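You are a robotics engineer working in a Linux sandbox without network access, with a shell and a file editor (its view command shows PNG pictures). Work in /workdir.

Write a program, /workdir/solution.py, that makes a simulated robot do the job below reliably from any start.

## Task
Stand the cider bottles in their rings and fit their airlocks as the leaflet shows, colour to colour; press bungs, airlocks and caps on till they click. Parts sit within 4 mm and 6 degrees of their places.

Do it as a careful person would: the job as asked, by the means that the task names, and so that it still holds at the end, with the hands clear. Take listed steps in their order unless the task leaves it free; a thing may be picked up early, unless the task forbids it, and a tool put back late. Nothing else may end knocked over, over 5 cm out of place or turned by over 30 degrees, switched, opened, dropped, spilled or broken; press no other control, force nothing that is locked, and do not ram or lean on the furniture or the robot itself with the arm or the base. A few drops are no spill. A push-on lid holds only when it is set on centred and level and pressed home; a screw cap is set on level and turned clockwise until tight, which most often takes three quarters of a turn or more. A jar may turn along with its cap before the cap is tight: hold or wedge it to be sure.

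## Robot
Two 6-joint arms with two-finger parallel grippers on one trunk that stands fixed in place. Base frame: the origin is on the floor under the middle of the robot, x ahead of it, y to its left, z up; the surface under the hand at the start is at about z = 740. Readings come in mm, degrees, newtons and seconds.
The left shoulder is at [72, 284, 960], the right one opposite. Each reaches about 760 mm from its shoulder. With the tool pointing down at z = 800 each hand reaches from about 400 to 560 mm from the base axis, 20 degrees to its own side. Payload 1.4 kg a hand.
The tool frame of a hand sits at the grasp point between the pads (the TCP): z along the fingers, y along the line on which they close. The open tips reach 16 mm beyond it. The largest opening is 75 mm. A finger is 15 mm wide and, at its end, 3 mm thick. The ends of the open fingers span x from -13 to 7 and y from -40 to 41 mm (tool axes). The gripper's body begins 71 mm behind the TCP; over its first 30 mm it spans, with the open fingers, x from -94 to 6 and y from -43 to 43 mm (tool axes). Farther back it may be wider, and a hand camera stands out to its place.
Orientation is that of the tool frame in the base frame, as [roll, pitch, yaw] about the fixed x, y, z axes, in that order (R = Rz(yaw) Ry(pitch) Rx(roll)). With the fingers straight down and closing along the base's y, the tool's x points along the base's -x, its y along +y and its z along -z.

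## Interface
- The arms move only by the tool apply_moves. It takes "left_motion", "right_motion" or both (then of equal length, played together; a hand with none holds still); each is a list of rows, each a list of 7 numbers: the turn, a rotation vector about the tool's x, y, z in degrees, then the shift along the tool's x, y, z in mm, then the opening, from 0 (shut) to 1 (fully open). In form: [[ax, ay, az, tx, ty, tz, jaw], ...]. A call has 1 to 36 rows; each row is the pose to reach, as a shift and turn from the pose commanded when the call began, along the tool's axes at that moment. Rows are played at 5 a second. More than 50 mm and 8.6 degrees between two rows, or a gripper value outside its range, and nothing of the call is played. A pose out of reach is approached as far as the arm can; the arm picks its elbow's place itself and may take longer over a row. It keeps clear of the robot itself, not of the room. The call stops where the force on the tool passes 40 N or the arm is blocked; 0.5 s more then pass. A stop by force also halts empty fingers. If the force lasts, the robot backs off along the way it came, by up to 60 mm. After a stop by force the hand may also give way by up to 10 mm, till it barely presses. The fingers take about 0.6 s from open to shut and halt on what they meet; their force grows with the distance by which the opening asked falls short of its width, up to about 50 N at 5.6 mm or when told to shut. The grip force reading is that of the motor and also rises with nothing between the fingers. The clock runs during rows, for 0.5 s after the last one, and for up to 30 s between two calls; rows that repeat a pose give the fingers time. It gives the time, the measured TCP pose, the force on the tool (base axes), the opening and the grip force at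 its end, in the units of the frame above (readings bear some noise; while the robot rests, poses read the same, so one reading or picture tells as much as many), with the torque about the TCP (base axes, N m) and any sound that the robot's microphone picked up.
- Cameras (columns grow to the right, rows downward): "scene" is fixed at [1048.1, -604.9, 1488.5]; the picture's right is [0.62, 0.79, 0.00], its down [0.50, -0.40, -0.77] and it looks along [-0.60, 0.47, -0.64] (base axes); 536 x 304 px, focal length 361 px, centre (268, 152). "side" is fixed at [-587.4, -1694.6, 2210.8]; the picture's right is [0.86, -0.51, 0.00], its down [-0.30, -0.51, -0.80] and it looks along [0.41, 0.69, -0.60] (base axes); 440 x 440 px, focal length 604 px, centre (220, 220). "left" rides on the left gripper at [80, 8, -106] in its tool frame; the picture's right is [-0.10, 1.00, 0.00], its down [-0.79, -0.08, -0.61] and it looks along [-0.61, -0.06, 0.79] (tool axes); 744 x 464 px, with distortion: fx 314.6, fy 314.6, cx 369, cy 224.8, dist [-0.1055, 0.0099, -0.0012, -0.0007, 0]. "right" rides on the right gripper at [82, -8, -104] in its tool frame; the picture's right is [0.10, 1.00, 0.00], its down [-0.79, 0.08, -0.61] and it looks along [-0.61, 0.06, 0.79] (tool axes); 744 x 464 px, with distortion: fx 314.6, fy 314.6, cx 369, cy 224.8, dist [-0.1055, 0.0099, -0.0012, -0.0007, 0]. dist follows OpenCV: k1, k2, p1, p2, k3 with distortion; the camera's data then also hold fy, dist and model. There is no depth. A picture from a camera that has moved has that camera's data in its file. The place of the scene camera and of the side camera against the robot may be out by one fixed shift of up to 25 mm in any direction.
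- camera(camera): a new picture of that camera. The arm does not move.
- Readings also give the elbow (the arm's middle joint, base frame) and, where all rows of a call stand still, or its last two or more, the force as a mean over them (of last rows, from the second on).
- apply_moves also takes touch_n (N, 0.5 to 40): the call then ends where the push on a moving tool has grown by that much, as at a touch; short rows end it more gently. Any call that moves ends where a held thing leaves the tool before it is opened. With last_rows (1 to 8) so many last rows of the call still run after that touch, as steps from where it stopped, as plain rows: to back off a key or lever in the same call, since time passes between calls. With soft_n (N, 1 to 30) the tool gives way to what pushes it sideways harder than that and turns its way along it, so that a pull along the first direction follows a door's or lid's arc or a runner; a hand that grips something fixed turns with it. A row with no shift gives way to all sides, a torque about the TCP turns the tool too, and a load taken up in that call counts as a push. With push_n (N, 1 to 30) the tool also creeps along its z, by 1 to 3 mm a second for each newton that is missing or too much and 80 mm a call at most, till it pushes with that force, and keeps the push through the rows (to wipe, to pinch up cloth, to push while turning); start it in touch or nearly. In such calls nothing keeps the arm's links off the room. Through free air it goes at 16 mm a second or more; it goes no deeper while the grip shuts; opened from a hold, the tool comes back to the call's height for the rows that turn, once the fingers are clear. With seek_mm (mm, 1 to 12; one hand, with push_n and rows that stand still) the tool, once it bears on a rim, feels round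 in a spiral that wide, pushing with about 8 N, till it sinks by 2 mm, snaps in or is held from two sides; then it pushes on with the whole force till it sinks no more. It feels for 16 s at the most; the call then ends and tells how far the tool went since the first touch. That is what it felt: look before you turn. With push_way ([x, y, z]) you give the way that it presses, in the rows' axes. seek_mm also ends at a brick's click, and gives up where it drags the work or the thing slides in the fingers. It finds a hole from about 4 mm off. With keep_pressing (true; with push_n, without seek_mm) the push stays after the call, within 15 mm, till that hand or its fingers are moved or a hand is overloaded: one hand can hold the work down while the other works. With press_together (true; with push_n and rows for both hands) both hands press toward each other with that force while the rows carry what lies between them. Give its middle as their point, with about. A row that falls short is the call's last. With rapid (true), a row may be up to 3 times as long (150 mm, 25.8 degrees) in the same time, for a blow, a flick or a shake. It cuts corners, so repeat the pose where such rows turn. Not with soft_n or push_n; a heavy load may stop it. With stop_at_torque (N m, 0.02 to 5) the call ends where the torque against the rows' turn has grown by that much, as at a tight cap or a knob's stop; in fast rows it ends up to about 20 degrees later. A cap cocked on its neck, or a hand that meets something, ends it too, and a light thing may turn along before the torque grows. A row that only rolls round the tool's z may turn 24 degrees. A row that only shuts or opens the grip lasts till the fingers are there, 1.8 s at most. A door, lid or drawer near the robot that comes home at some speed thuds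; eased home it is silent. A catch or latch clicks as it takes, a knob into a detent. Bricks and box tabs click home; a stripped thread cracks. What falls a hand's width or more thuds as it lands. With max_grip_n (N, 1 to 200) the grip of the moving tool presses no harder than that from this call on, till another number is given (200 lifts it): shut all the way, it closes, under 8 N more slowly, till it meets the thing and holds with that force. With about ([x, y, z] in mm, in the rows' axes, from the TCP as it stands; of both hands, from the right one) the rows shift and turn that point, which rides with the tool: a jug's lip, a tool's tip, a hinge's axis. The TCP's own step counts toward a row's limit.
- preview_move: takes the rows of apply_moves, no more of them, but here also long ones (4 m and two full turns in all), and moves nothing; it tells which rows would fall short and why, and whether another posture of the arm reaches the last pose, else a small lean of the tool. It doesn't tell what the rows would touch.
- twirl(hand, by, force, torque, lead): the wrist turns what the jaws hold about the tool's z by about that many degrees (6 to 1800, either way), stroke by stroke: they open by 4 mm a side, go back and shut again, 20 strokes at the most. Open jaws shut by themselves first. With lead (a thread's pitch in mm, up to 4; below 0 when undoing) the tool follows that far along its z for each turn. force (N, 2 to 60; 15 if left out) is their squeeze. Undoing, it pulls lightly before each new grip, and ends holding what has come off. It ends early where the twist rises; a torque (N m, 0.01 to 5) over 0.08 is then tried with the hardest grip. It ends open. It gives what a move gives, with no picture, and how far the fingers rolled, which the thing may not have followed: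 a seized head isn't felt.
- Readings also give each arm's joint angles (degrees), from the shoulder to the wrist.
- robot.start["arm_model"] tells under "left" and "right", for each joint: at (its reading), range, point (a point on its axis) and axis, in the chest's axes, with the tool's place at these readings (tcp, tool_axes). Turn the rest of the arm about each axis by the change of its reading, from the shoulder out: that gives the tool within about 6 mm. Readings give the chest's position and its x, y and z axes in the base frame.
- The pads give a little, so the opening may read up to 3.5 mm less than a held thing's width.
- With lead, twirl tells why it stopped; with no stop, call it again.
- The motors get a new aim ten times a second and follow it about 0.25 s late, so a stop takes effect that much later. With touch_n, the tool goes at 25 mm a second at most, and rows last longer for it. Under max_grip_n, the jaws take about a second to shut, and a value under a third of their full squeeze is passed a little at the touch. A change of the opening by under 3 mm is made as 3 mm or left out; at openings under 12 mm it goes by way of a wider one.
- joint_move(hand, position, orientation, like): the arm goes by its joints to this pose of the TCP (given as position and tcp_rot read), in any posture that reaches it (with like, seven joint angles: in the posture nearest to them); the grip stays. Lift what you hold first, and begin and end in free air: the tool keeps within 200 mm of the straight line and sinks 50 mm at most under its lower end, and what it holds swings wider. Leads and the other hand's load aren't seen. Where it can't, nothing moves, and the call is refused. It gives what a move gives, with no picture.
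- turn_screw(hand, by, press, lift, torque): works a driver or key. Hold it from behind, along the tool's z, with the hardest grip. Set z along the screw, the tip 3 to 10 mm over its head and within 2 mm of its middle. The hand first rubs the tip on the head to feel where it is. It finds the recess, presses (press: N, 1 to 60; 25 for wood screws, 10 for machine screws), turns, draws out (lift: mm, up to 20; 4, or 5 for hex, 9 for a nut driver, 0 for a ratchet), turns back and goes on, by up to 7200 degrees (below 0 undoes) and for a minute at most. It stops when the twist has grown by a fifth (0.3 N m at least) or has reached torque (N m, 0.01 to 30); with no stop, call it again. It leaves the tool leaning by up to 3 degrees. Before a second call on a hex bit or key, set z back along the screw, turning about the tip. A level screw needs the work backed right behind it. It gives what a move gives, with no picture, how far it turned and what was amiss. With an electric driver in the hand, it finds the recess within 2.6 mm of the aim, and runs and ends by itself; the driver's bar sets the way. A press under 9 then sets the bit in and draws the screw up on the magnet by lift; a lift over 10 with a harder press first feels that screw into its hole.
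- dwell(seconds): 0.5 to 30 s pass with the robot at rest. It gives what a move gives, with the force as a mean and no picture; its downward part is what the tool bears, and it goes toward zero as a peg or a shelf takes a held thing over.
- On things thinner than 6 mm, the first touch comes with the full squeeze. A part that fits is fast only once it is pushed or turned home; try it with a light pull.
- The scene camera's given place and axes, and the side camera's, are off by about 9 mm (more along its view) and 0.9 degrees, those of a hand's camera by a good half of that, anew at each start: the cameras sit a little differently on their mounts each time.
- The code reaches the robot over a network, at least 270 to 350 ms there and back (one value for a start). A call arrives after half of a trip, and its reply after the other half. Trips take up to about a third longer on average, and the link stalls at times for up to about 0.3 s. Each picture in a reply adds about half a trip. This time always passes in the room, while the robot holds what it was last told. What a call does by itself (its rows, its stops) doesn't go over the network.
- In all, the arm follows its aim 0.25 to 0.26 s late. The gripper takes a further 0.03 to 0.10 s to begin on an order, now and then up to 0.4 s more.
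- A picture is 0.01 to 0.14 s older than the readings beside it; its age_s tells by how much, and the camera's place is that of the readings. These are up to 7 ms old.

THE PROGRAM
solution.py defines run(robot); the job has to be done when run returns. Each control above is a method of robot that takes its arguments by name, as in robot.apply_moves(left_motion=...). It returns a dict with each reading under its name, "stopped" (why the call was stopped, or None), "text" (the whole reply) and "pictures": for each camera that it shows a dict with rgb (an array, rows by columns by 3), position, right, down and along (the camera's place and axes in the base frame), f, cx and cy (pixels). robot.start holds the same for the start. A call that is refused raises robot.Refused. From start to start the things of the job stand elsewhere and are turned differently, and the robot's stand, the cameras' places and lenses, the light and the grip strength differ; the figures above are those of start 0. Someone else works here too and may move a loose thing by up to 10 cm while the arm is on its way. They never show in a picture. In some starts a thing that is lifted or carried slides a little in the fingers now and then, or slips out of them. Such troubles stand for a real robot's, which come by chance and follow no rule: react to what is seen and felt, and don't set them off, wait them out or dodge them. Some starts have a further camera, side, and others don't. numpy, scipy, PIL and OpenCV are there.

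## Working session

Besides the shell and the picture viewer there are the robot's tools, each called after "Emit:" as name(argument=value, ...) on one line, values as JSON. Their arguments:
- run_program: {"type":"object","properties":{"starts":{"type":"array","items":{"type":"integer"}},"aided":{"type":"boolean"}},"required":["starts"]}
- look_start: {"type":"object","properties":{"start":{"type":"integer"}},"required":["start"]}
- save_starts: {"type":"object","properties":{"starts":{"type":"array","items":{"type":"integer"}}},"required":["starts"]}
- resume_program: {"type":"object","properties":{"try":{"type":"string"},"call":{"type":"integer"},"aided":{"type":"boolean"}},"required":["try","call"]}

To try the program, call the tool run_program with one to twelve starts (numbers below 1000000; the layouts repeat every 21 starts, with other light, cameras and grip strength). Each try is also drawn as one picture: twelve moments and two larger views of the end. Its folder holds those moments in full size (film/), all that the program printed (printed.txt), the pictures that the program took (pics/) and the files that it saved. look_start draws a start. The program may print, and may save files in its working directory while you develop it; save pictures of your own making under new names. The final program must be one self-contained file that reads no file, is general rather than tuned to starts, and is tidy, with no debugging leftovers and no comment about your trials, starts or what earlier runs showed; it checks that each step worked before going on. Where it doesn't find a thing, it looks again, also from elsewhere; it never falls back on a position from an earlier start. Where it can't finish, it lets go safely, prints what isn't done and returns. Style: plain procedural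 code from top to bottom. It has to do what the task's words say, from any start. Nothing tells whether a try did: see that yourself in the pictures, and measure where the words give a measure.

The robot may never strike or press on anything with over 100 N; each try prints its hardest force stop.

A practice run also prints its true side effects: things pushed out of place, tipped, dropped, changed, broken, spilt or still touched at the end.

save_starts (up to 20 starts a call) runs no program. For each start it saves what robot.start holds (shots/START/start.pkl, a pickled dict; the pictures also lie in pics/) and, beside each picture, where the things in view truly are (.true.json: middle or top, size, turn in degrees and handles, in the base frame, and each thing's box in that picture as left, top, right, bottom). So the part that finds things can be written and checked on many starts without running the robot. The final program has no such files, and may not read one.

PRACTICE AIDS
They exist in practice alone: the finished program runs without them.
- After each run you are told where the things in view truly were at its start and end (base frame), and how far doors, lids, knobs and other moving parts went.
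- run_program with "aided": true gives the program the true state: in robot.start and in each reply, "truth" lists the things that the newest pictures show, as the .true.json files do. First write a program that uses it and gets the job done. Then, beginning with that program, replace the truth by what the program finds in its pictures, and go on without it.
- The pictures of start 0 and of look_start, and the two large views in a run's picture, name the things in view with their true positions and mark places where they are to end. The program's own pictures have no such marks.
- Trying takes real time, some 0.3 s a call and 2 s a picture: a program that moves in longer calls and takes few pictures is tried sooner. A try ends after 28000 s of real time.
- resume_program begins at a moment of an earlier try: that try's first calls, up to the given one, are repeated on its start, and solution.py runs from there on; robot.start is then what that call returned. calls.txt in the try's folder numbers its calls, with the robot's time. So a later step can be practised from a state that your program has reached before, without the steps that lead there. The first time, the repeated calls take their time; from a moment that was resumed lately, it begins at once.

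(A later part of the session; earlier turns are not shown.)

```bash
cd /workdir && cat src/1_model.py src/3_find.py
```

```text
"""Stand the cider bottles in their rings and fit bungs, airlocks, floats and caps to them.

The hand cameras match outlines of known shapes; one Kalman filter keeps the poses of all things
together with the errors of both arms and cameras.  Units: mm, degrees, newtons; base frame.
"""
import cv2
import numpy as np

X, Y, Z = np.eye(3)
TABLE = 740.0
TRAY = TABLE + 20
COLOURS = ("red", "green", "blue")
HUES = (None, *COLOURS, "yellow", "white")
STEPS = ("bottle", "bung", "airlock", "float", "cap")


class Record:
    """A plain bundle of named values."""

    def __init__(self, **values):
        vars(self).update(values)


class Setback(Exception):
    """A step did not work; the message says how."""


world = Record()


# ---------------------------------------------------------------- geometry

def turn(vector):
    """Rotation matrix of a rotation vector."""
    return cv2.Rodrigues(np.radians(np.asarray(vector, float)))[0]


def angles(R):
    """Rotation vector of a rotation matrix."""
    return np.degrees(cv2.Rodrigues(np.ascontiguousarray(R))[0].ravel())


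def norm(v):
    return np.sqrt((v * v).sum(-1))


def unit(v):
    return v / (norm(v)[..., None] + 1e-12)


def heading(v):
    return np.degrees(np.arctan2(v[..., 1], v[..., 0]))


def level(angle):
    """Horizontal unit vector(s) with this heading."""
    a = np.radians(angle)
    return np.stack([np.cos(a), np.sin(a), 0 * a], -1)


def wrap(angle):
    return (angle + 180) % 360 - 180


def between(a, b):
    return np.degrees(np.arccos(np.clip(unit(a) @ unit(b), -1, 1)))


def aligning(a, b):
    """The least rotation that takes direction a to direction b."""
    return turn(unit(np.cross(a, b)) * between(a, b))


def compose(a, b):
    """Pose b, given in the frame of pose a, in a's parent frame; a pose is (position, rotation)."""
    return a[0] + a[1] @ b[0], a[1] @ b[1]


def invert(a):
    return -a[1].T @ a[0], a[1].T


def aimed(azimuth, tilt, bank=0.0):
    """Tool rotation(s): the fingers lean from straight down towards the azimuth; the jaws' line rises by the bank."""
    t, b = np.radians(tilt)[..., None], np.radians(bank)[..., None]
    ahead, left = level(azimuth), level(azimuth + 90)
    along = ahead * np.sin(t) + (left * np.sin(b) - Z * np.cos(b)) * np.cos(t)
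    across = left * np.cos(b) + Z * np.sin(b) + 0 * t
    return np.stack([np.cross(across, along), across, along], -1)


def is_standing(pose):
    return abs(pose[1][2, 2]) > 0.75


def leaning(yaw, lean):
    """Rotation of a thing that leans back so far that its foot swings towards this heading."""
    return turn(Z * yaw) @ turn(Y * -lean)


# ---------------------------------------------------------------- arm

LINKS = np.array([[20, 0, 0], [0, 0, 264], [-60, 0, 245], [0, 0, 74], [0, 0, 0], [44, 0, 166.3]])
AXES = np.array([Z, Y, Y, Y, X, Z])
# The elbow is kept so far from straight that it can't snap through to the other side.
LIMITS = np.array([[-140, -85, 26, -85, -85, -115], [140, 115, 170, 85, 85, 115]])
MASSES = ((1.4, 1, 0.5), (1.0, 2, 0.5), (0.45, 2, 1), (0.4, 3, 1), (0.9, 5, 0.4))  # kg, link, share of it
COMPLIANCE = np.array([0.15, 0.15, 0.16, 3.8, 3.8, 3.8])  # degrees per N m

# An arm's errors: joint offsets, passing joint play, sag per N m, shift and turn of its foot and of
# its camera, and the bias of edges in its pictures (px).
OFFSET, PLAY, SAG, FOOT, MOUNT = (slice(k, k + 6) for k in range(0, 30, 6))
BIAS, ERRORS = 30, 31
ERROR_MEAN = np.r_[0, 0.6, -1.3, 1.1, 0, 0, np.zeros(6), 0, 0.04, 0.06, 0.15, 0.4, 0,
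                   0.5, 0.5, -5, -0.15, -0.85, 0, np.zeros(7)]
ERROR_SIGMA = np.r_[0.6, 0.7, 1.0, 2.8, 1.5, 2.5, 0.16, 0.1, 0.1, 0.15, 0.2, 0.2, 0, 0.04, 0.07, 0.25, 0.4, 0.1,
                    3, 3, 3.5, 0.3, 0.45, 0, 5.5, 5.5, 5.5, 0.4, 0.4, 0.4, 0.25]
HOME = np.array([0, 20, 80, 80, 0, 0.0])  # the posture round which the read position is about right


def chain(arm, q):
    """Joint origins (then the TCP), joint axes and the tool's rotation at joint angles q."""
    points, axes, R = [arm.base], [], np.eye(3)
    for angle, axis, link in zip(q, AXES, LINKS):
        axes.append(R @ axis)
        R = R @ turn(axis * angle)
        points.append(points[-1] + R @ link)
    return np.array(points), np.array(axes), R


def forward(arm, q):
    points, _, R = chain(arm, q)
    return points[-1], R


def inverse(arm, p, R):
    """Joint angles for tool pose(s); out of reach, the elbow's angle falls below its limit."""
    wrist = p - R @ LINKS[5] - arm.base
    yaw = heading(wrist)
    ahead, left = (np.einsum("...i,...ij->...j", level(yaw + a), R) for a in (0, 90))
    bend = np.arcsin(np.clip(-left[..., 2], -1, 1))
    pitch = np.arctan2(ahead[..., 2], R[..., 2, 2]) % (2 * np.pi)
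    roll = np.arctan2(left[..., 0], left[..., 1])
    out = norm(wrist[..., :2]) - LINKS[0, 0] - LINKS[3, 2] * np.sin(pitch)
    up = wrist[..., 2] - LINKS[3, 2] * np.cos(pitch)
    upper, fore = norm(LINKS[1]), norm(LINKS[2])
    fold = np.arccos(np.clip((out ** 2 + up ** 2 - upper ** 2 - fore ** 2) / (2 * upper * fore), -1, 1))
    shoulder = np.arctan2(out, up) - np.arctan2(fore * np.sin(fold), upper + fore * np.cos(fold))
    elbow = fold - np.arctan2(LINKS[2, 0], LINKS[2, 2])
    return np.degrees(np.stack([np.radians(yaw), shoulder, elbow, pitch - shoulder - elbow, bend, roll], -1))


def jacobian(arm, q, point):
    """Shift of a point on the tool (mm) and its turn (degrees) for each degree of each joint."""
    points, axes, _ = chain(arm, q)
    return np.hstack([np.radians(np.cross(axes, point - points[:6])), axes]).T


def weight_torques(arm, q):
    points, axes, _ = chain(arm, q)
    torques = np.zeros(6)
    for mass, link, share in MASSES:
        centre = points[link] + share * (points[link + 1] - points[link])
        lever = centre - points[:link + 1]
        torques[:link + 1] += mass * 0.00981 * (lever[:, 0] * axes[:link + 1, 1] - lever[:, 1] * axes[:link + 1, 0])
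    return torques


def joint_error(arm, q):
    """How far the joints truly stand from their readings q."""
    return arm.errors[OFFSET] + arm.errors[PLAY] + arm.errors[SAG] * weight_torques(arm, q)


def true_pose(arm, q):
    return compose(foot_error(arm), forward(arm, q + joint_error(arm, q)))


def foot_error(arm):
    R = turn(arm.errors[FOOT][3:])
    return arm.base + arm.errors[FOOT][:3] - R @ arm.base, R


# ---------------------------------------------------------------- shapes

def lathe(*profile):
    """Corner points of a convex piece with these (height, radius) rings."""
    return np.concatenate([r * level(np.arange(0, 360, 10.0)) + h * Z for h, r in profile])


def block(xs, ys, zs):
    return np.array([[x, y, z] for x in xs for y in ys for z in zs], float)


# Convex pieces from the foot up, each with whether it bears the thing's colour.
PIECES = {
    "ring": [(lathe((0, 37.5), (20, 37.5)), True)],
    "bottle": [(lathe((0, 31), (25, 33)), False), (lathe((25, 33.1), (85, 33.1)), True),
               (lathe((85, 33.1), (100, 33), (122, 16)), False), (lathe((122, 16), (145, 17)), False)],
    "bung": [(lathe((0, 10.4), (3.3, 11.7), (12, 11.9)), True), (lathe((12, 17), (25.2, 17), (26, 16.2)), True)],
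    "airlock": [(lathe((0, 2.8), (4, 4.3), (16, 4.4)), True), (lathe((16.2, 8.4), (30, 8.4)), True),
                (lathe((30.2, 12), (34.4, 17.1), (47, 17), (82, 16.9)), True)],
    "float": [(lathe((0, 11.2), (42, 11.1), (44, 9.7)), True)],
    "cap": [(lathe((0, 19.9), (12.5, 20), (14, 18.7)), True)],
    "rack": [(block((-90, 90), (-30, 30), (0, 29.9)), False), (block((-90, 90), (-30, 30), (30,)), True)],
}
# Cylinders (radius, from, to) that enclose each round thing.
CYLINDERS = {
    "ring": [(38, 0, 22)], "bottle": [(33, 0, 108), (25, 108, 118), (17, 118, 145)],
    "bung": [(11.5, 0, 12), (17, 12, 26)], "airlock": [(4.5, 0, 16), (8.5, 16, 30), (17, 30, 82)],
    "float": [(11, 0, 44)], "cap": [(20, 0, 14)],
}
LENGTH = {kind: pieces[-1][2] for kind, pieces in CYLINDERS.items()}
RADIUS = {kind: max(piece[0] for piece in pieces) for kind, pieces in CYLINDERS.items()}
FALLEN = dict.fromkeys(STEPS, (90,)) | {"bung": (63, 90)}                    # leans of things on their side
SEAT = {"bottle": 0, "bung": 133, "airlock": 143, "float": 177, "cap": 216}  # height of each foot in a stack


def resting(kind, spot, yaw, lean):
    """The pose in which a thing, leaning so, touches the ground with its middle over the spot."""
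    R = leaning(yaw, lean)
    lowest = min((points @ R[2]).min() for points, _ in PIECES[kind])
    return spot - R[:, 2] * [1, 1, 0] * LENGTH.get(kind, 0) / 2 - Z * lowest, R


# One finger in the tool frame, y from its pad: the outline near its tip, and its whole body.
FINGER_EDGE = np.array([[-25.9, 0, -10], [-6.15, 0, 14.8], [5.8, -0.2, 14], [5.8, 2.5, 14],
                        [5.8, 7.25, -12.7], [5.8, 16.55, -35]])
FINGER_BODY = np.vstack([FINGER_EDGE, block((6, -58), (0, 24), (-52, -70))])
PALM = block((6, -96), (-46, 46), (-68, -100))


def finger(points, width, side):
    return (points + Y * width / 2) * [1, side, 1]


# ---------------------------------------------------------------- finding things

# For each kind: the height of the middle of its colour, and the least area of it (mm2) worth a try.
PATCH = {"ring": (15, 1500), "bottle": (50, 900), "bung": (18, 450), "cap": (10, 550), "airlock": (17, 600),
         "float": (30, 150), "rack": (25, 4000)}
LIKELY, PLAIN, SURE = 0.2, 0.35, 0.8  # support for a pose: from a glimpse, from a plain view, from several


def in_workspace(kind, point):
    """Whether a thing of the job may be at this point: within reach, near the others, and before the leaflet."""
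    if world.table is not None and norm((world.table - point)[:, :2]).min() > (280 if kind == "bottle" else 170):
        return False
    if world.leaflet:
        (centre, R), half = world.leaflet
        depth, across, _ = (point - centre) @ R
        if depth > -half[0] and abs(across) < half[1] * 1.3:
            return False
    reach = min(norm((point - arm.base)[:2]) for arm in world.arms)
    return reach < 790 and (point[0] > 130 or abs(point[1]) > 450)


def paleness(view):
    """How much bluer than its surroundings each pixel is: white things stand out from wood."""
    if "white" not in view.tints:
        blue = view.rgb[..., 2]
        view.tints["white"] = packed(blue / (cv2.medianBlur(blue.copy(), 61) + 8.0) - 1)
    return unpacked(view.tints["white"])


def seeds(view, thing, explained):
    """Middles of the patches of a thing's colour that no known thing explains."""
    tint = paleness(view) if thing.colour == "white" else unpacked(view.tints[thing.colour])
    faintest = {"white": 0.04, "yellow": 0.085}.get(thing.colour, 0.17)
    mask = (tint > faintest) & (explained == 0) & (view.behind_hand == 0)
    mask = cv2.morphologyEx(mask.astype(np.uint8), cv2.MORPH_OPEN, np.ones((2, 2) if thing.kind == "ring" else (3, 3)))
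    height, area = PATCH[thing.kind]
    height += TRAY if thing.kind == "ring" else TABLE
    found = []
    for contour in cv2.findContours(mask, cv2.RETR_EXTERNAL, cv2.CHAIN_APPROX_NONE)[0]:
        if len(contour) < 12:
            continue
        corner = contour[:, 0].min(0) - 1
        patch = np.zeros(contour[:, 0].max(0)[::-1] - corner[::-1] + 2, np.uint8)
        cv2.fillPoly(patch, [contour - corner], 1)
        middle = np.argwhere(patch).mean(0)[::-1] + corner
        centre = cast(view, middle, height)[0]
        scale = view.lens["f"] / norm(centre - view.camera[0])
        size = patch.sum() / scale ** 2
        smallest = area * (0.25 if thing.kind in ("bung", "cap") else 0.7)
        if size < smallest or (thing.colour == "white" and size > 4000) or not in_workspace(thing.kind, centre):
            continue
        found.append(centre)
        if size > 3 * area and thing.kind in ("bung", "cap", "airlock", "float"):
            depth = cv2.distanceTransform(patch, cv2.DIST_L2, 3)
            for _ in range(4):
                _, deepest, _, at = cv2.minMaxLoc(depth)
                point = cast(view, at + corner, height)[0]
                if deepest > 0.4 * RADIUS[thing.kind] * scale and norm(point - centre) > 14:
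                    found.append(point)
                cv2.circle(depth, at, int(28 * scale), 0, -1)
    return found


def resting_spread(kind):
    """How exactly a thing rests in its usual way: shifts (mm) and turns (degrees); airlocks may lie on other parts."""
    return {"rack": [200, 200, 0.5, 0.2, 0.2, 30], "airlock": [200, 200, 3, 6, 6, 30]}.get(
        kind, [200, 200, 0.4, 0.3, 0.3, 0])


def resting_poses(thing, seed, eye):
    """Poses, with their spread, in which a thing seen here may rest; once work has begun it may have fallen."""
    kind, ground = thing.kind, np.r_[seed[:2], TRAY if thing.kind == "ring" else TABLE]
    begun, leans = world.table is not None, [0] * (kind != "airlock")
    if kind == "rack":
        return [(resting(kind, ground, yaw, 0), resting_spread(kind)) for yaw in range(0, 180, 12)]
    leans += [180] * (begun and kind in UPSIDE_DOWN)
    poses = [(resting(kind, ground, 0, lean), resting_spread("cap")) for lean in leans]
    for lean in FALLEN.get(kind, ()) if begun or kind == "airlock" else ():
        low = ground + (seed - eye) * [1, 1, 0] * (TABLE + RADIUS[kind] - seed[2]) / (seed - eye)[2]
        off_centre = {"airlock": 11, "bottle": -17}.get(kind, 0)
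        spread = resting_spread(kind) if kind == "airlock" else [200, 200, 0.8, 2.5, 2.5, 30]
        poses += [(resting(kind, low + level(yaw) * off_centre, yaw, lean), spread) for yaw in range(0, 360, 24)]
    return poses


def is_clear(thing, pose):
    """No other loose thing is known to be at this very place."""
    return all(other is thing or not other.pose or other.holder or other.kind == "ring"
               or norm(middle_of(other) - middle_of(thing, pose)) > (32 if other.kind == "bottle" else 16)
               for other in world.things)


def middle_of(thing, pose=None):
    p, R = pose or thing.pose
    return p + R[:, 2] * LENGTH.get(thing.kind, 30) / 2


def on_axis(thing, height):
    return thing.pose[0] + thing.pose[1][:, 2] * height


def is_fallen_bottle(thing, pose):
    return thing.kind == "bottle" and not is_standing(pose)


def remember():
    return world.cov.copy(), [arm.errors.copy() for arm in world.arms], [thing.pose for thing in world.things]


def restore(memory):
    world.cov = memory[0].copy()
    for arm, errors in zip(world.arms, memory[1]):
        arm.errors = errors.copy()
    for thing, pose in zip(world.things, memory[2]):
        thing.pose = pose


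def candidates(view, thing, near=None):
    """Poses in which a thing would explain an unexplained patch of its colour, the best first."""
    def may_be_at(point):
        return in_workspace(thing.kind, point) and (near is None or norm((point - near)[:2]) < 150)

    explained = np.zeros_like(view.behind_hand)
    for other in world.things:
        if other.pose and other is not thing and not other.holder:
            paint_thing(explained, view, other)
    tries, found, memory = [], [], remember()
    for seed in seeds(view, thing, cv2.dilate(explained, np.ones((3, 3)))):
        if may_be_at(seed):
            reach = 20 * view.lens["f"] / norm(seed - view.camera[0])
            lines = [(outline(view, thing, pose), pose, sigma)
                     for pose, sigma in resting_poses(thing, seed, view.camera[0])]
            ranked = [(best_shift(view, thing.colour, line, reach)[1], pose, sigma, reach)
                      for line, pose, sigma in lines if line.share > 0.35 and len(line.points) >= 10]
            tries += sorted(ranked, key=lambda t: -t[0])[:5]
    for _, pose, sigma, reach in sorted(tries, key=lambda t: -t[0])[:10]:
        assume(thing, pose, sigma)
        match = fit(view, thing, reach)
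        if (match and match.score > 0.65 and match.line.share > 0.35 and match.surprise < 4
                and may_be_at(middle_of(thing, match.pose)) and is_clear(thing, match.pose)
                and looks_right(view, thing, match) and (thing.colour != "white" or shines_white(view, thing, match))):
            found.append((match, pose, sigma))
        restore(memory)
    return sorted(found, key=lambda f: -f[0].score * f[0].line.share - 0.05 * f[1][1][2, 2])


def track(view, thing, least=0.5):
    """Match a known thing where it is expected; the farther off a match lies, the better it has to be."""
    match = fit(view, thing)
    if (match and match.score > least and match.count >= 10 and match.surprise < min(4.5, 10 * match.score - 2.5)
            and (thing.holder or len(thing.stack) > 1 or looks_right(view, thing, match))):
        absorb(view, match)
        return match


def study(view, least=0.5):
    """Update all things that a picture shows, and note their matches."""
    let_play(view.arm, view.q)
    place_camera(view)
    mark_hidden(view)
    for thing in world.things:
        thing.seen = track(view, thing, least) if thing.pose and thing.holder in (None, view.arm) else None


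def support(thing, views):
    """How strongly these pictures speak for the thing's pose (above 0) or against it."""
    total = 0.0
    for view in views:
        place_camera(view)
        share = outline(view, thing, thing.pose).share
        if share > 0.3:
            match = track(view, thing)
            total += share * ((match.score ** 2 if match else 0) - 0.3)
    return total


def locate(thing, views, near=None, least=LIKELY):
    """Find a thing afresh: of all poses that some picture suggests, take the one that most pictures bear out."""
    thing.pose = thing.holder = None
    for view in views:
        place_camera(view)
        mark_hidden(view)
    memory, tried, best = remember(), [], (least, None, None)
    for view in views:
        place_camera(view)
        for match, pose, sigma in candidates(view, thing, near):
            if all(norm(match.pose[0] - p) > 5 for p in tried):
                tried.append(match.pose[0])
                assume(thing, pose, sigma)
                absorb(view, match)
                total = match.line.share * (match.score ** 2 - 0.3)
                total += support(thing, [other for other in views if other is not view])
                best = max(best, (total * (1 + 0.1 * pose[1][2, 2]), remember(), match), key=lambda b: b[0])
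                restore(memory)
                place_camera(view)
        if best[0] > 4:
            break
    restore(best[1] or memory)
    thing.ends_known = True
    if best[2] and world.table is not None and (thing.kind == "float" or is_fallen_bottle(thing, thing.pose)):
        thing.ends_known = any(track(view, thing) and ends_agree(view, thing, thing.pose) > 0 for view in views)
        if not thing.ends_known and thing.pose[1][2, 2] < -0.75:  # in doubt, a float that stands is the right way up
            thing.pose = swung(thing.pose, middle_of(thing), 180 * Y)
    return best[2]


def locate_missing(views, least):
    for thing in world.things:
        if not thing.pose:
            locate(thing, views, least=least)


def refit(view, thing, poses, sigma, least, allowed=lambda pose: True):
    """Fit a thing from each of these poses and keep the best match, if its score is good enough."""
    memory, best = remember(), (least, None, None)
    for pose in poses:
        assume(thing, pose, sigma, thing.holder)
        match = fit(view, thing)
        if (match and match.score > best[0] and match.surprise < 4 and allowed(match.pose)
                and looks_right(view, thing, match)):
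            absorb(view, match)
            best = match.score, remember(), match
        restore(memory)
        place_camera(view)
    restore(best[1] or memory)
    place_camera(view)
    return best[2]


def swung(pose, pivot, lean):
    """A pose turned by this rotation vector about a point."""
    return pivot + turn(lean) @ (pose[0] - pivot), turn(lean) @ pose[1]


def find_askew(view, thing):
    """Find a part that has come to sit askew on its stack."""
    pivot = on_axis(thing, min(LENGTH[thing.kind] / 2, 13))
    leans = [0 * X, *(22 * level(np.arange(0, 360, 60.0)))]
    return refit(view, thing, [moved(swung(thing.pose, pivot, lean), np.r_[4 * Z, 0 * X]) for lean in leans],
                 [5, 5, 4, 10, 10, 0], 0.7)


def find_slid(view, thing):
    """Find a held part that has slid or swung in the fingers."""
    def facing(pose):
        return np.sign(pose[1][:, 2] @ (view.camera[0] - middle_of(thing, pose)))

    # A squat part has the same outline from above and from below: take it that the same end faces the camera.
    end, squat = facing(pose_in(view, thing)), thing.kind in ("bung", "cap")
    poses = [moved(swung(thing.pose, HOLD[thing.kind][1] * Z, Y * lean), np.r_[thing.pose[1][:, 2] * slide, 0 * X])
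             for lean, slide in ((0, 0), (-15, 0), (15, 0), (-30, 0), (30, 0), (0, -9), (0, 9))]
    return refit(view, thing, poses, [4, 1, 4, 3, 8, 3], thing.seen.score + 0.12 if thing.seen else 0.6,
                 lambda pose: not squat or facing(pose) == end)


def find_better(view, thing):
    """Find a pose of a loose part that suits the picture clearly better than its present match."""
    memory, ends_known = remember(), thing.ends_known
    match = locate(thing, [view], middle_of(thing))
    if match and match.score > thing.seen.score + 0.12:
        return match
    restore(memory)
    thing.ends_known = ends_known
    place_camera(view)
    mark_hidden(view)
    return None


def shows_float(view, bottle):
    """Whether the white top of a float shows in a stack's cup."""
    top = on_axis(bottle, SEAT["float"] + LENGTH["float"])
    away = unit((top - view.camera[0]) * [1, 1, 0])
    rgb = sample(view.rgb, project(view, top + 4 * away + lathe((0, 2), (0, 4))))
    return (rgb.min(1) / (rgb.max(1) + 1) > 0.72).mean() > 0.5


def find_leaflet(views):
    """The standing leaflet as a leaning box (pose, half sizes), from its bottom edge; None if no picture shows it."""
    edges = []
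    for view in views:
        place_camera(view)
        pale = (paleness(view) > 0.07) & (view.behind_hand == 0) & (view.owner == 0)
        pale = cv2.morphologyEx(pale.astype(np.uint8), cv2.MORPH_OPEN, np.ones((2, 2)))
        for contour in cv2.findContours(pale, cv2.RETR_EXTERNAL, cv2.CHAIN_APPROX_SIMPLE)[0]:
            corners = cast(view, cv2.approxPolyDP(cv2.convexHull(contour), 4, True), TABLE)
            for a, b in zip(corners, np.roll(corners, 1, 0)):
                middle, back = (a + b) / 2, unit(np.cross(Z, b - a))
                back *= np.sign(back @ middle)
                faces_robot = back @ unit(middle * [1, 1, 0]) > 0.8 and 550 < norm(middle[:2]) < 950
                if 150 < norm(a - b) < 460 and faces_robot and ((corners - middle) @ back).max() > 100:
                    edges.append((a, b, back))
    if not edges:
        return None
    ends = np.array([edge[:2] for edge in edges])
    on_line = [np.abs((ends - a) @ back).max(1) < 10 for a, _, back in edges]
    best = int(np.argmax([norm(ends[on, 0] - ends[on, 1]).sum() for on in on_line]))
    R = turn(Z * heading(edges[best][2])) @ turn(Y * 18)
    across = (ends[on_line[best]] - edges[best][0]) @ R[:, 1]
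    centre = edges[best][0] + R @ [50, (across.min() + across.max()) / 2, 140]
    return (centre, R), np.array([50, max(np.ptp(across) / 2, 210), 160])


def sketch(views, memory):
    """Place bungs and caps by their plainest outlines; gives how well all pictures then agree, and that state."""
    restore(memory)
    plain = [thing for thing in world.things if thing.kind in ("bung", "cap")]
    for view in views:
        study(view, 0.8)
        for thing in plain:
            for match, pose, sigma in [] if thing.pose else candidates(view, thing)[:1]:
                if match.score > 0.85 and match.line.share > 0.9:
                    assume(thing, pose, sigma)
                    absorb(view, match)
    return sum(support(thing, views) for thing in plain if thing.pose), remember()


def map_table(views):
    """Calibrate both arms on their survey pictures and find all things in them."""
    for arm in world.arms:
        calibrate_on_fingers(arm, [view for view in views if view.arm is arm])
    memory, blank = remember(), world.cov.copy()
    restore(max((sketch(order, memory) for order in (views, views[::-1])), key=lambda result: result[0])[1])
    for thing in world.things:
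        if thing.pose is None or support(thing, views) < 1:
            locate(thing, views, least=SURE)
    world.cov = blank
    for thing in world.things:
        if thing.pose:
            assume(thing, thing.pose, np.minimum(resting_spread(thing.kind), 4))
    for view in views:
        study(view)
    world.leaflet = find_leaflet(views)
```

```bash
cd /workdir && cat src/5_move.py
```

```text
# ---------------------------------------------------------------- moving

def ask(control, **arguments):
    """Call one of the robot's controls and count the clicks heard."""
    reply = control(**arguments)
    world.clicks += "snap" in str(reply.get("heard"))
    return reply


def tool_pose(arm):
    return true_pose(arm, read_joints(arm))


def readings_for(arm, pose):
    q = inverse(arm, *compose(invert(foot_error(arm)), pose))
    return q - joint_error(arm, q)


def bearing(arm, q, point):
    """How far the soft joints must be commanded beyond q to push down with 1 N at this point."""
    return -COMPLIANCE * np.degrees(jacobian(arm, q, point)[2]) / 1000


def command_for(arm, pose):
    q = readings_for(arm, pose)
    return q + arm.trim - arm.burden * bearing(arm, q, pose[0])


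def within_limits(q):
    """Joint angles that come near q, the shoulder and wrist making up for an elbow that can't straighten."""
    excess = max(LIMITS[0, 2] + 3 - q[2], 0)
    return np.clip(q + excess * np.array([0, -0.49, 1, -0.51, 0, 0]), LIMITS[0] + 0.3, LIMITS[1] - 0.3)


def take_up_rest(arm):
    """Count the next rows from where the arm has come to rest."""
    arm.trim = np.zeros(6)
    arm.command = command_for(arm, tool_pose(arm))


def halted(arm, reason):
    if arm.load and "left the tool" in reason:
        lose_load(arm)
        reason = "it slipped from the fingers"
    take_up_rest(arm)
    raise Setback(reason)


def play(arm, commands, **options):
    """Send joint commands as rows; a call that is stopped or falls short is a setback."""
    rows, last = [], arm.command
    for q in map(within_limits, commands):
        p, R = compose(invert(forward(arm, last)), forward(arm, q))
        count = int(max(norm(p) / 44, norm(angles(R)) / 7.6, np.abs(q - last).max() / 10)) + 1
        rows += [last + (q - last) * (k + 1) / count for k in range(count)]
        last = q
    for k in range(0, len(rows), 36):
        origin = invert(forward(arm, arm.command))
        steps = [compose(origin, forward(arm, q)) for q in rows[k:k + 36]]
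        motion = [[*angles(R).tolist(), *p.tolist(), arm.jaw] for p, R in steps]
        reply = ask(world.robot.apply_moves, **{arm.name + "_motion": motion}, **options)
        take_readings(reply)
        arm.command, arm.parked = rows[k:k + 36][-1], False
        if reply["stopped"] or "out of reach" in reply["text"]:
            halted(arm, reply["stopped"] or "out of reach")


def eased(count):
    return (1 - np.cos(np.pi * np.arange(1, count + 1) / count)) / 2


def glide(arm, pose, step=10):
    """Go straight to a true pose, so many mm a row; a stretched arm gets longer to come to rest."""
    start = tool_pose(arm)
    twist = np.r_[pose[0] - start[0], angles(pose[1] @ start[1].T)]
    count = int(max(norm(twist[:3]) / step, norm(twist[3:]) / 4)) + 2
    commands = [command_for(arm, moved(start, twist * share)) for share in eased(count)]
    play(arm, commands + commands[-1:] * (2 if commands[-1][2] < 36 else 0))


def settle(arm, pose, tolerance, tries=3):
    """Work off what the soft joints fall short of a true pose; its height counts half."""
    for _ in range(tries):
        if norm((tool_pose(arm)[0] - pose[0]) * [1, 1, 0.5]) < tolerance:
            break
        arm.trim = arm.trim + 0.7 * (within_limits(readings_for(arm, pose)) - read_joints(arm))
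        arm.trim /= max(np.abs(arm.trim).max() / 4, 1)
        play(arm, [command_for(arm, pose)])


def room_at(arm, pose, width, *ignored):
    return clearance(arm, pose[0][None], pose[1][None], width, scene(*ignored))[0]


def way_to(arm, pose):
    load = arm.load and balls_of(arm.load.kind, arm.load.pose)
    return find_path(arm, place_of(arm, tool_pose(arm)), place_of(arm, pose), arm.width, scene(), load, arm.burden > 0)


def travel(arm, pose):
    """Go to a true pose round all that is in the way, the other arm having made room."""
    for other in world.arms:
        if other is not arm and not other.parked and not other.load:
            park(other)
    path = way_to(arm, pose)
    if path is None and not arm.load and not arm.parked:
        park(arm)
        path = way_to(arm, pose)
    if path is None:
        raise Setback("no free way")
    follow(arm, path)


def follow(arm, path):
    arm.trim = np.zeros(6)
    for a, b in zip(path, path[1:]):
        p, R = poses_at(arm, np.linspace(a, b, 10))
        rows = max(norm(np.diff(p, axis=0)).sum() / 24, sum(norm(angles(A.T @ B)) for A, B in zip(R, R[1:])) / 4.5)
        places = a + eased(int(rows * (1.4 if arm.burden else 1)) + 3)[:, None] * (b - a)
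        play(arm, [command_for(arm, pose) for pose in zip(*poses_at(arm, places))])
        drift, goal = tool_pose(arm)[0] - p[-1], arm.command
        if norm(drift) > 20:
            halted(arm, "the arm is off its course")
        if norm(drift) > 5 and not arm.burden:  # the pose from which the robot counts its rows has shifted
            arm.command = inverse(arm, *moved(forward(arm, goal), np.r_[drift, 0 * X]))
            play(arm, [goal])


def park(arm):
    """Take an arm up and out of the way."""
    start, goal = place_of(arm, tool_pose(arm)), parking(arm)
    path = find_path(arm, start, goal, arm.width, scene(), margins=(40, 22, 10, 0, -15))
    follow(arm, [start, start + [0, -20, 60, 0, 0, 0], goal] if path is None else path)
    arm.parked = True


def set_jaws(arm, width, **options):
    arm.jaw = float(np.clip(width / 75, 0, 1))
    play(arm, [arm.command] * 3, **options)


# ---------------------------------------------------------------- looking

# Places from which a hand surveys the table: heading, distance, height, swing and tilt.
SURVEY = [(45, 260, 1040, 0, 11), (0, 260, 1040, 0, 11), (-45, 280, 1040, 0, 12), (-40, 420, 1060, 0, 27),
          (-10, 420, 1060, 0, 27), (22, 400, 1060, 0, 25), (0, 380, 1040, -50, 30), (-20, 380, 1040, 50, 30)]
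MORE_SURVEY = [(85, 280, 1040, 0, 12), (55, 420, 1060, 0, 27), (70, 380, 1040, 50, 30), (25, 530, 1010, 0, 37),
               (0, 530, 1010, 0, 37), (-25, 530, 1010, 0, 37), (-20, 220, 1040, 0, 10)]


def snapshot(arm):
    return make_view(arm, ask(world.robot.camera, camera=arm.name)["pictures"][arm.name])


def stations(places, arms):
    return [(arm, poses_at(arm, own_side(arm, *place))) for arm in arms for place in places]


def views_from(posts):
    """Pictures from those of these arms and tool poses that can be reached."""
    views = []
    for arm, pose in posts:
        if room_at(arm, pose, 75) > 15 and way_to(arm, pose) is not None:
            arm.jaw = 1.0
            travel(arm, pose)
            views.append(snapshot(arm))
    return views


def survey():
    """Map the table with both hand cameras."""
    views = []
    for arm in sorted(world.arms, key=lambda arm: arm.side * arm.reading[0][1]):
        views.append(snapshot(arm))
        park(arm)
    views += views_from(stations(SURVEY, world.arms))
    map_table(views)
    for arm in world.arms[::-1]:
        if not all(thing.pose for thing in world.things):
            more = views_from(stations(MORE_SURVEY, [arm]))
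            for view in more:
                study(view)
            views = more + views
            locate_missing(views, SURE)
    locate_missing(views, LIKELY)
    if not all(the("ring", colour).pose for colour in COLOURS):
        raise Setback("the three rings are not found")
    world.table = table_grid()


def search(thing):
    """Look for a thing: first from close to where it was last seen, then from all round."""
    thing.lost, posts, views = False, stations(SURVEY + MORE_SURVEY, world.arms), []
    if thing.last_seen is not None:
        spot = np.r_[thing.last_seen[:2], TABLE + LENGTH[thing.kind]]
        posts.sort(key=lambda post: norm(post[1][0] + 250 * post[1][1][:, 2] - spot))
        outward = heading(spot - nearest_arm(spot).base)
        posts[:0] = [post for swing in (0, 70, -70) for post in vantages(spot, outward + swing, (130, 200))[:1]]
    for post in posts:
        for view in views_from([post]):
            study(view)
            views.insert(0, view)
            if len(views) in (2, 3, 5, 8, 12, 18) and locate(thing, views, least=SURE):
                return
    if not locate(thing, views):
        raise Setback("not found")


def forget(thing):
    if thing.pose:
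        thing.last_seen = tool_pose(thing.holder)[0] if thing.holder else middle_of(thing)
    thing.pose = thing.holder = thing.seat = None
    thing.lost, thing.laid_ready = True, False


def look(arm, *wanted):
    """Take a picture and follow all things in it, also those that have moved; try harder for the wanted ones."""
    view = snapshot(arm)
    study(view)
    for thing in world.things:
        loose = not (thing.holder or thing.seat or thing.kind == "ring")
        if thing.pose and thing.holder in (None, arm) and not thing.seen:
            memory = remember()
            if thing in wanted:
                loosen(thing, [6, 1.5, 6, 5, 15, 5] if thing.holder else
                       [6, 6, 0, 0, 0, 0] if is_standing(thing.pose) else [6, 6, 2, 4, 4, 15])
                thing.seen = track(view, thing)
            if not thing.seen:
                restore(memory)
                if loose and outline(view, thing, thing.pose).share > 0.6:
                    thing.seen = locate(thing, [view], middle_of(thing), LIKELY if thing in wanted else PLAIN)
                if not thing.seen:
                    restore(memory)
                place_camera(view)
                mark_hidden(view)
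        if loose and thing in wanted and thing.seen and thing.seen.score < 0.75:
            thing.seen = find_better(view, thing) or thing.seen
    if arm.load and not (arm.load.seen and arm.load.seen.score > 0.72):
        arm.load.seen = find_slid(view, arm.load) or arm.load.seen
    return view


def look_at(point, azimuth, *wanted):
    """Look at a point from close by, about along this azimuth."""
    for arm, pose in vantages(point, azimuth, (70, 130))[:12]:
        if way_to(arm, pose) is not None:
            arm.jaw = 1.0
            travel(arm, pose)
            return look(arm, *wanted)
    raise Setback("no place to look from")


def inspect(thing):
    """Tell a thing's ends apart: look along a float, or across a fallen bottle, till a picture leaves no doubt."""
    thing.ends_known, axis = True, turn(Z * 90 * (thing.kind == "bottle")) @ thing.pose[1][:, 2]
    middle = on_axis(thing, 55 if thing.kind == "bottle" else LENGTH["float"] / 2)
    outward = middle - nearest_arm(middle).base
    azimuth = heading(outward if is_standing(thing.pose) else axis * np.sign(axis @ outward))
    for swing in (0, 25, -25, 180):
        view = look_at(middle, azimuth + swing, thing)
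        thing.ends_known, reverse = True, swung(thing.pose, middle, 180 * thing.pose[1][:, 1])
        if not thing.seen and not refit(view, thing, [reverse], [4, 4, 0.8, 1, 1, 5 * (not is_standing(reverse))], 0.6):
            return forget(thing)
        if ends_agree(view, thing, thing.pose) > 0:
            return
```

```bash
cd /workdir && cat src/6_job.py
```

```text
# ---------------------------------------------------------------- taking and putting down

def pick(thing, grasp):
    """Take a thing up, checking by eye that it is still there and by touch that it is held."""
    arm = grasp.arm
    planned = goal = compose(ground_frame(thing.pose), grasp.tool)
    arm.jaw = grasp.width / 75
    travel(arm, (goal[0] + STANDOFF * way_back(goal[1], thing.kind), goal[1]))
    for back in (22, 0):
        loosen(thing, [1, 1, 0, 0, 0, 0])
        view = look(arm, thing)
        if not thing.seen and (back or outline(view, thing, thing.pose).share > 0.5):
            forget(thing)
            raise Setback("it is not where it was")
        goal = compose(ground_frame(thing.pose), grasp.tool)
        if norm(goal[0] - planned[0]) > 10 or norm(angles(goal[1].T @ planned[1])) > 10:
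            raise Setback("it has moved")
        if freedom(joints_for(arm, *goal)) < 1:
            raise Setback("it is barely in reach")
        way = [(goal[0] + short * way_back(goal[1], thing.kind), goal[1]) for short in (back, 0, 11)]
        if min(room_at(arm, pose, grasp.width, thing) for pose in way) < -2:
            raise Setback("something is in the way")
        glide(arm, way[0])
    settle(arm, goal, 0.9, 4)
    miss = compose(invert(tool_pose(arm)), goal)[0]
    if norm(miss) > 5:
        raise Setback("the fingers did not get round it")
    set_jaws(arm, 0, max_grip_n=HOLD[thing.kind][2])
    if not (-8 if thing.kind == "bung" else -4) < arm.width - grasp.girth < 5:
        set_jaws(arm, grasp.width)
        raise Setback("the fingers missed it")
    assume(thing, (grasp.held[0] + miss * [1, 0, 1], grasp.held[1]), [1, 0.7, 1, 1.5, 3, 1.5], arm)
    thing.squash = np.clip(1 - (arm.width + 1.5) / grasp.girth, 0, 0.15) * (thing.kind == "bung")
    arm.load, arm.burden, thing.seat, thing.nudge = thing, BOTTLE_WEIGHT * (thing.kind == "bottle"), None, 0.0
    glide(arm, (goal[0] + 35 * Z, goal[1]), 6)
    check_load(arm)


def lose_load(arm):
    """Note that the held part has gone: into its seat if it was right above it, else to somewhere below."""
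    thing, seat = arm.load, seat_for(arm.load)
    if norm((foot_of(arm) - seat.pose[0])[:2]) < 10:
        set_on(thing, seat)
    else:
        forget(thing)
    arm.load, arm.burden, arm.trim = None, 0.0, np.zeros(6)


def check_load(arm):
    if arm.width < 6:
        lose_load(arm)
        raise Setback("it slipped from the fingers")
    loosen(arm.load, [0.3, 0.1, 0.3, 0.3, 0.7, 0.3])


def carrying(arm, foot, axis, R):
    """The tool pose, turned about as R, at which the held thing has this foot and axis."""
    return holding(arm.load.pose, foot, aligning(R @ arm.load.pose[1][:, 2], axis) @ R)


def let_go(arm, sigma):
    """Open the fingers where the held thing is and draw back."""
    thing, (p, R) = arm.load, tool_pose(arm)
    assume(thing, compose((p, R), thing.pose), sigma)
    if arm.burden:
        arm.burden, arm.trim = 0.0, np.zeros(6)
        glide(arm, (p, R))
    arm.load, shut = None, arm.width
    set_jaws(arm, shut + 20)
    if arm.width < shut + 6:  # the fingertips are caught inside a rim
        set_jaws(arm, shut)
        glide(arm, (p + 8 * Z, R), 4)
        set_jaws(arm, shut + 20)
    glide(arm, (p + 30 * way_back(R, thing.kind), R))


def foot_of(arm):
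    return compose(tool_pose(arm), arm.load.pose)[0]


def put_down(arm, keep_clear=None):
    """Put the held thing on the table where it is easy to take again."""
    thing = arm.load
    look(arm, thing)
    (foot, attitude), rest, R = resting_place(arm, thing, next_base(thing), future(thing.kind, thing), keep_clear)
    travel(arm, carrying(arm, foot + 25 * Z, attitude[:, 2], R))
    check_load(arm)
    look(arm, thing)
    above = carrying(arm, foot + 6 * Z, attitude[:, 2], R)
    glide(arm, above)
    settle(arm, above, 1.5)
    glide(arm, carrying(arm, foot - 0.8 * Z, attitude[:, 2], R), 3)
    let_go(arm, [1] * 6)
    thing.laid_ready, spread = thing.kind != "bottle", 3 + between(attitude[:, 2], rest[1][:, 2]) / 6
    assume(thing, rest, [spread, spread, 0.4, 0.3, 0.3, 0] if is_standing(rest) else [spread, spread, 1, 2, 2, 5])


def tow(thing, arm, pose, pull):
    """Drag a part closer with the shut fingertips resting on it."""
    (p, R), planned = pose, thing.pose[0]
    arm.jaw = 0.6
    travel(arm, (p + 45 * way_back(R), R))
    loosen(thing, [1, 1, 0, 0, 0, 0])
    look(arm, thing)
    if not thing.seen:
        forget(thing)
        raise Setback("it is not where it was")
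    if norm(thing.pose[0] - planned) > 10:
        raise Setback("it has moved")
    p, arm.jaw = p + thing.pose[0] - planned, 0.0
    glide(arm, (p + 12 * Z, R))
    settle(arm, (p + 12 * Z, R), 2)
    way = [p + 4 * Z, p, p, p] + [p + pull * share for share in eased(14)] + [p + pull] * 2
    forces = np.r_[0, 0.3, 0.7, np.ones(len(way) - 3)] * TOWING_PUSH
    commands = [command_for(arm, (point, R)) for point in way]
    play(arm, [q + force * bearing(arm, q, point) for q, force, point in zip(commands, forces, way)])
    play(arm, [command_for(arm, (p + pull + Z * up, R)) for up in (0, 10, 25, 40)])
    set_jaws(arm, 45)
    assume(thing, moved(thing.pose, np.r_[pull, 0 * X]), [5, 5, 0.4, 0.3, 0.3, 0 if is_standing(thing.pose) else 10])
    look(arm, thing)
    if not thing.seen:
        forget(thing)
    elif norm(thing.pose[0] - planned) < 15:
        raise Setback("it did not come along")


def relay(thing, keep_clear=None, depth=0):
    """Bring a thing to a handier place, first taking away what is in the way."""
    for planner in (any_grasp, towing):
        way = planner(thing, scene(thing))
        if way and planner is towing:
            return tow(thing, *way)
        if way:
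            pick(thing, way)
            return put_down(way.arm, keep_clear)
        others = sorted((other for other in loose_things() if other is not thing and other.pose),
                        key=lambda other: norm(middle_of(other) - middle_of(thing)))[:7]
        if depth < 2 and planner(thing, scene(thing, *others)):
            for other in others[::-1]:
                rest = [kept for kept in others if kept is not other]
                if planner(thing, scene(thing, *rest)):
                    others = rest
            return relay(min(others, key=lambda other: any_grasp(other, scene(other)) is None), thing, depth + 1)
    thing.nudge = min(thing.nudge + 1.5, 7.5)
    if thing.failures % 2:
        forget(thing)
    raise Setback("no hand can get at it")


# ---------------------------------------------------------------- fitting

# Where to try a seat's mouth, one after another: so far beyond and to the left of where it is seen.
DODGES = ((0, 0), (1.5, 0), (-1.5, 0), (3, 0), (-3, 0), (-0.8, 1.3), (-0.8, -1.3), (0.8, 1.3), (0.8, -1.3), (0, 0),
          (-3, 1.5), (-3, -1.5), (3, 1.5), (3, -1.5))
LEAD = {"bottle": 0, "bung": 0.7, "airlock": -0.7, "float": 1.6, "cap": -0.3}  # how much farther off a held part looks
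PROUD = {"bottle": 9, "bung": 6, "airlock": 8, "float": 5, "cap": 4.5}         # how high it may stay once it is in


def loose_things():
    return [thing for thing in world.things if thing.kind in STEPS and not thing.seat]


def seat_for(thing):
    """The ring or bottle on which a part belongs."""
    if thing.kind == "float":
        return next(the("bottle", colour) for colour in COLOURS if "float" not in the("bottle", colour).stack)
    return the("ring" if thing.kind == "bottle" else "bottle", thing.colour)


def next_base(thing):
    return the("ring", seat_for(thing).colour).pose[0]


def future(kind, thing):
    """The solids that a part of this kind may have to keep clear of when its turn comes."""
    solids = scene(*[other for other in world.things if other.kind in STEPS])
    for colour in COLOURS:
        stack = STEPS[:STEPS.index(kind) + (colour != seat_for(thing).colour)]
        solids += solids_of(the("bottle", colour), STACK_SPARE, the("ring", colour).pose, stack) if stack else []
    return solids


def set_on(thing, seat):
    thing.seat, lean = seat, LEAN[thing.kind]
    assume(thing, (on_axis(seat, SEAT[thing.kind]), np.eye(3)), [1.5, 1.5, 1, lean, lean, 0])


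def check_seated(view, thing):
    """Make sure that a picture shows a part straight on its seat."""
    if not thing.seen and not find_askew(view, thing):
        forget(thing)
        raise Setback("it is not on its seat")
    if norm(thing.pose[0] - on_axis(thing.seat, SEAT[thing.kind])) > 6 or between(thing.pose[1][:, 2], Z) > 12:
        thing.seat = None
        raise Setback("it sits askew")


def seek(thing):
    """Look for a part: on its seat, if it was last seen there, and then on the table."""
    seat, kind, last_seen = seat_for(thing), thing.kind, thing.last_seen
    due = kind == "bottle" or seat.fitted and STEPS[len(seat.stack)] == kind != "float"
    if due and last_seen is not None and norm((last_seen - seat.pose[0])[:2]) < 60:
        thing.lost, spot = False, on_axis(seat, SEAT[kind] + LENGTH[kind] / 2)
        for swing in (0, 50):
            view = look_at(spot, heading(spot - nearest_arm(spot).base) + swing, seat)
            set_on(thing, seat)
            mark_hidden(view)
            if find_askew(view, thing):
                return
            thing.pose = thing.seat = None
    search(thing)


def take_aim(arm, seat, R):
    """Hover over a seat till the picture shows the held part straight above it."""
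    height = MOUTH[arm.load.kind] + HOVER
    for _ in range(3):
        over = carrying(arm, on_axis(seat, height), Z, R)
        if room_at(arm, over, arm.width) < 0:
            raise Setback("it lies badly in the fingers")
        glide(arm, over)
        check_load(arm)
        stood = seat.pose[0]
        look(arm, arm.load, seat)
        if norm(seat.pose[0] - stood) > 8:
            raise Setback("its seat has moved")
        if norm(carrying(arm, on_axis(seat, height), Z, R)[0] - over[0]) < 3:
            break
    if not arm.load.seen:
        raise Setback("the held part is not seen")


def dip(arm, mouth, R):
    """Lower the held part straight into a mouth, a little way."""
    close = carrying(arm, mouth + 4 * Z, Z, R)
    glide(arm, close, 5)
    settle(arm, close, 1.0 if arm.load.kind == "float" else 0.6, 5)
    play(arm, [command_for(arm, carrying(arm, mouth - Z * depth, Z, R)) for depth in (0.5, 5)])


def hook_on(arm, mouth, R):
    """Hook the near edge of the held cap over a rim, draw it up against the cup and swing it down."""
    ahead = level(heading(R[:, 1]) - 90)
    steps = ((-4, 9, 1), (-4, 1.5, 1), (-1, 1.2, 1), (2, 1, 1), (2, 0, 0.7), (2, -1.5, 0.4), (1.5, -3, 0.1), (1, -5, 0))
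    poses = [carrying(arm, mouth + forth * ahead + up * Z, Z - ahead * share * np.tan(np.radians(HOOK)), R)
             for forth, up, share in steps]
    glide(arm, poses[0], 5)
    glide(arm, poses[1], 4)
    settle(arm, poses[1], 0.8)
    play(arm, [command_for(arm, pose) for pose in poses[2:]])


def sink(arm, seat, R, dodge):
    """Lower a part that has entered its seat all the way; tells whether it went down, and straight."""
    thing, height = arm.load, RELEASE[arm.load.kind]
    if thing.kind == "float":  # the fingertips have to stay out of the cup
        height = max(height, MOUTH["float"] + 8 - ((FINGER_EDGE - thing.pose[0]) @ thing.pose[1][:, 2]).min())
    goal = on_axis(seat, height)
    glide(arm, carrying(arm, goal - Z + dodge, Z, R), 3)
    if thing.kind != "float":
        loosen(thing, [1.5, 0.3, 1.5, 1, 4, 1])
        look(arm, thing, seat)
    foot, attitude = compose(tool_pose(arm), thing.pose)
    if (foot - goal)[2] < PROUD[thing.kind] and between(attitude[:, 2], Z) < 8:
        return True
    glide(arm, moved(tool_pose(arm), np.r_[12 * Z, 0 * X]), 4)
    return False


def insert(arm, seat):
    """Set the held part on its seat, aiming by eye and feeling round where it lands on the rim."""
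    thing = arm.load
    kind = thing.kind
    look(arm, thing)
    way = fitting(arm, kind, thing.pose, seat.pose[0], scene(), 2)
    if way is None:
        raise Setback("it lies badly in the fingers")
    R = way[1]
    ahead, left = level(heading(R[:, 1]) - np.array([90, 0]))
    travel(arm, carrying(arm, on_axis(seat, MOUTH[kind] + HOVER) - 30 * ahead, Z, R))
    check_load(arm)
    loosen(seat, [0.7, 0.7, 0, 0, 0, 0])
    view = look(arm, thing, seat)
    missed = not seat.seen and kind != "bottle" and outline(view, seat, seat.pose).share > 0.5
    for count, (forth, across) in enumerate(DODGES):
        take_aim(arm, seat, R)
        if count == 0 and missed and not seat.seen:
            raise Setback("its bottle is not seen")
        if room_at(arm, carrying(arm, on_axis(seat, RELEASE[kind]), Z, R), GIRTH[kind] + 20) < -3:
            raise Setback("it lies badly in the fingers")
        dodge = (forth * ahead + across * left) * (1.5 if kind in ("bottle", "float") else 1) + LEAD[kind] * ahead
        mouth = on_axis(seat, MOUTH[kind]) + dodge
        (hook_on if kind == "cap" and count % 4 != 3 else dip)(arm, mouth, R)
        if (mouth - foot_of(arm))[2] > (3.3 if kind == "float" else 2) and sink(arm, seat, R, dodge / 2):
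            let_go(arm, [1] * 6)
            return set_on(thing, seat)
        loosen(thing, [0.2, 0, 0.2, 0, 2, 0])
    thing.ends_known = kind != "float"
    raise Setback("it does not go in")


def push_until_click(arm, lever):
    """Push down ever harder at this point of the tool, holding it steady sideways, then ease off."""
    clicks, start, (p, R) = world.clicks, arm.command, arm.reading
    point = p + R @ lever
    J = jacobian(arm, read_joints(arm), point)
    push, steer = bearing(arm, read_joints(arm), point), np.zeros(6)
    for force in np.arange(3, 43, 3):
        play(arm, [start + push * (force - 1.5) + steer, start + push * force + steer])
        if world.clicks > clicks:
            break
        now = arm.reading
        drift = np.r_[(point - now[0] - now[1] @ lever) * [1, 1, 0], angles(R @ now[1].T) / 2]
        steer += 0.7 * np.linalg.lstsq(J, drift, rcond=None)[0]
    play(arm, [start + (arm.command - start) * share for share in np.linspace(0.9, 0, 8)])
    return world.clicks > clicks


def press(thing, handy):
    """Press a part that sits on its stack till it clicks."""
    kind, bottle = thing.kind, thing.seat
    arm, (p, R), width = pressing(kind, bottle.pose[0], scene(thing, bottle), handy)
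    offset = p - bottle.pose[0] - Z * SEAT[kind]
    arm.jaw = width / 75
    travel(arm, (p + Z * PRESS_GAP[kind], R))
    check_seated(look(arm, thing, bottle), thing)
    lean = aligning(Z, thing.pose[1][:, 2])
    goal = compose((thing.pose[0], lean), (offset + Z * 4 * (kind != "airlock"), R))
    glide(arm, goal, 6)
    settle(arm, goal, 1.0)
    if kind == "airlock":
        set_jaws(arm, 0, max_grip_n=35)
    glide(arm, (on_axis(bottle, SEAT[kind]) + offset, R), 2)
    clicked = push_until_click(arm, R.T @ (Z * PRESS[kind][0] - offset))
    if kind == "airlock":
        set_jaws(arm, width)
    glide(arm, (p + Z * PRESS_GAP[kind], R))
    loosen(bottle, [0.7, 0.7, 0, 0, 0, 0])
    if not clicked:
        raise Setback("no click")


def confirm(thing, arm):
    """Make sure that a part which has been set on its seat is home, and count it to its stack."""
    if thing.kind in PRESS:
        press(thing, arm)
    elif thing.kind == "bottle":
        check_seated(look(arm, thing), thing)
    else:
        cup = on_axis(thing.seat, MOUTH["float"])
        views = (look_at(cup, heading(cup - arm.base) + swing, thing.seat) for swing in (0, 50))
        if not any(thing.seat.seen and shows_float(view, thing.seat) for view in views):
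            forget(thing)
            raise Setback("it is not in its cup")
    if thing.kind != "bottle":
        thing.seat.stack.append(thing.kind)
        thing.pose = None
    thing.fitted = True


# ---------------------------------------------------------------- the job

def endangered():
    """A loose part that would be hard to get at once the bottles and their fittings stand in its way."""
    for thing in loose_things():
        if thing.pose and thing.failures < 4 and norm(thing.pose[0] - thing.safe_at) > 5:
            later = any_grasp(thing, future(thing.kind, thing))
            now = later and later.cost > 6 and any_grasp(thing, scene(thing))
            if not later or (now and now.cost < later.cost - 3):
                return thing
            thing.safe_at = thing.pose[0]


def advance(thing):
    """Take the next step with this part."""
    if thing.seat:
        return confirm(thing, min(world.arms, key=lambda arm: arm.parked))
    if not thing.pose:
        return seek(thing)
    seat, solids = seat_for(thing), scene(thing)
    grasp = first_open(thing, direct_grasps(thing, thing.pose, seat.pose[0], solids, solids), solids)
    if not grasp:
        thing.failures += thing.laid_ready
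        return relay(thing)
    fallen = is_fallen_bottle(thing, thing.pose)
    pick(thing, grasp)
    return put_down(grasp.arm) if fallen else insert(grasp.arm, seat)


def recover():
    """After a setback, note what has left the fingers and lift the working hand clear."""
    for arm in world.arms:
        if not arm.parked:
            if arm.load and arm.width < 6:
                lose_load(arm)
            if not arm.load and arm.jaw == 0:
                set_jaws(arm, arm.width + 20)
            p, R = tool_pose(arm)
            if arm.load or room_at(arm, (p, R), arm.width) < 15:
                glide(arm, (p + 30 * way_back(R), R))
            arm.trim = np.zeros(6)
            if norm(forward(arm, arm.command)[0] - forward(arm, command_for(arm, tool_pose(arm)))[0]) > 6:
                take_up_rest(arm)


def attempt(step, thing):
    """Do a step with a thing; a setback counts against that thing."""
    try:
        step(thing)
    except (Setback, world.robot.Refused) as setback:
        print(f"{thing.colour} {thing.kind}: {setback}")
        thing.failures += 1
        try:
            recover()
        except (Setback, world.robot.Refused) as setback:
            print(f"drawing back: {setback}")


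def next_part(kind):
    """The part of this kind to go on with: one that is under way or laid ready, else the one farthest off."""
    parts = [thing for thing in world.things if thing.kind == kind and not thing.fitted]
    return min(parts, default=None, key=lambda thing: (
        not thing.seat, thing.failures // 2, thing.pose is None, not thing.laid_ready,
        -min(norm((thing.pose[0] - arm.base)[:2]) for arm in world.arms) if thing.pose else 0))


def do_step(kind):
    """Fit all three parts of one kind; tells whether that worked."""
    for _ in range(80):
        thing = next_part(kind)
        if thing is None or thing.failures > 10:
            return thing is None
        held = [arm.load for arm in world.arms if arm.load]
        lost = [part for part in loose_things() if part.lost and not part.pose]
        unsure = [part for part in loose_things() if part.pose and not part.ends_known]
        if held:
            attempt(lambda part: put_down(part.holder), held[0])
        elif thing.seat:
            attempt(advance, thing)
        elif lost:
            attempt(seek, lost[0])
        elif unsure:
            attempt(inspect, unsure[0])
        elif risky := endangered():
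            attempt(relay, risky)
        else:
            attempt(advance, thing)
    return False


def run(robot):
    new_world(robot)
    try:
        survey()
        all(do_step(kind) for kind in STEPS)
        for arm in world.arms:
            if arm.load:
                attempt(lambda part: put_down(part.holder), arm.load)
            park(arm)
    except (Setback, robot.Refused) as setback:
        print(f"Stopped: {setback}")
    undone = [f"{thing.colour} {thing.kind}" for thing in world.things if thing.kind in STEPS and not thing.fitted]
    print("Not fitted: " + ", ".join(undone) if undone else "All three bottles are fitted.")
```

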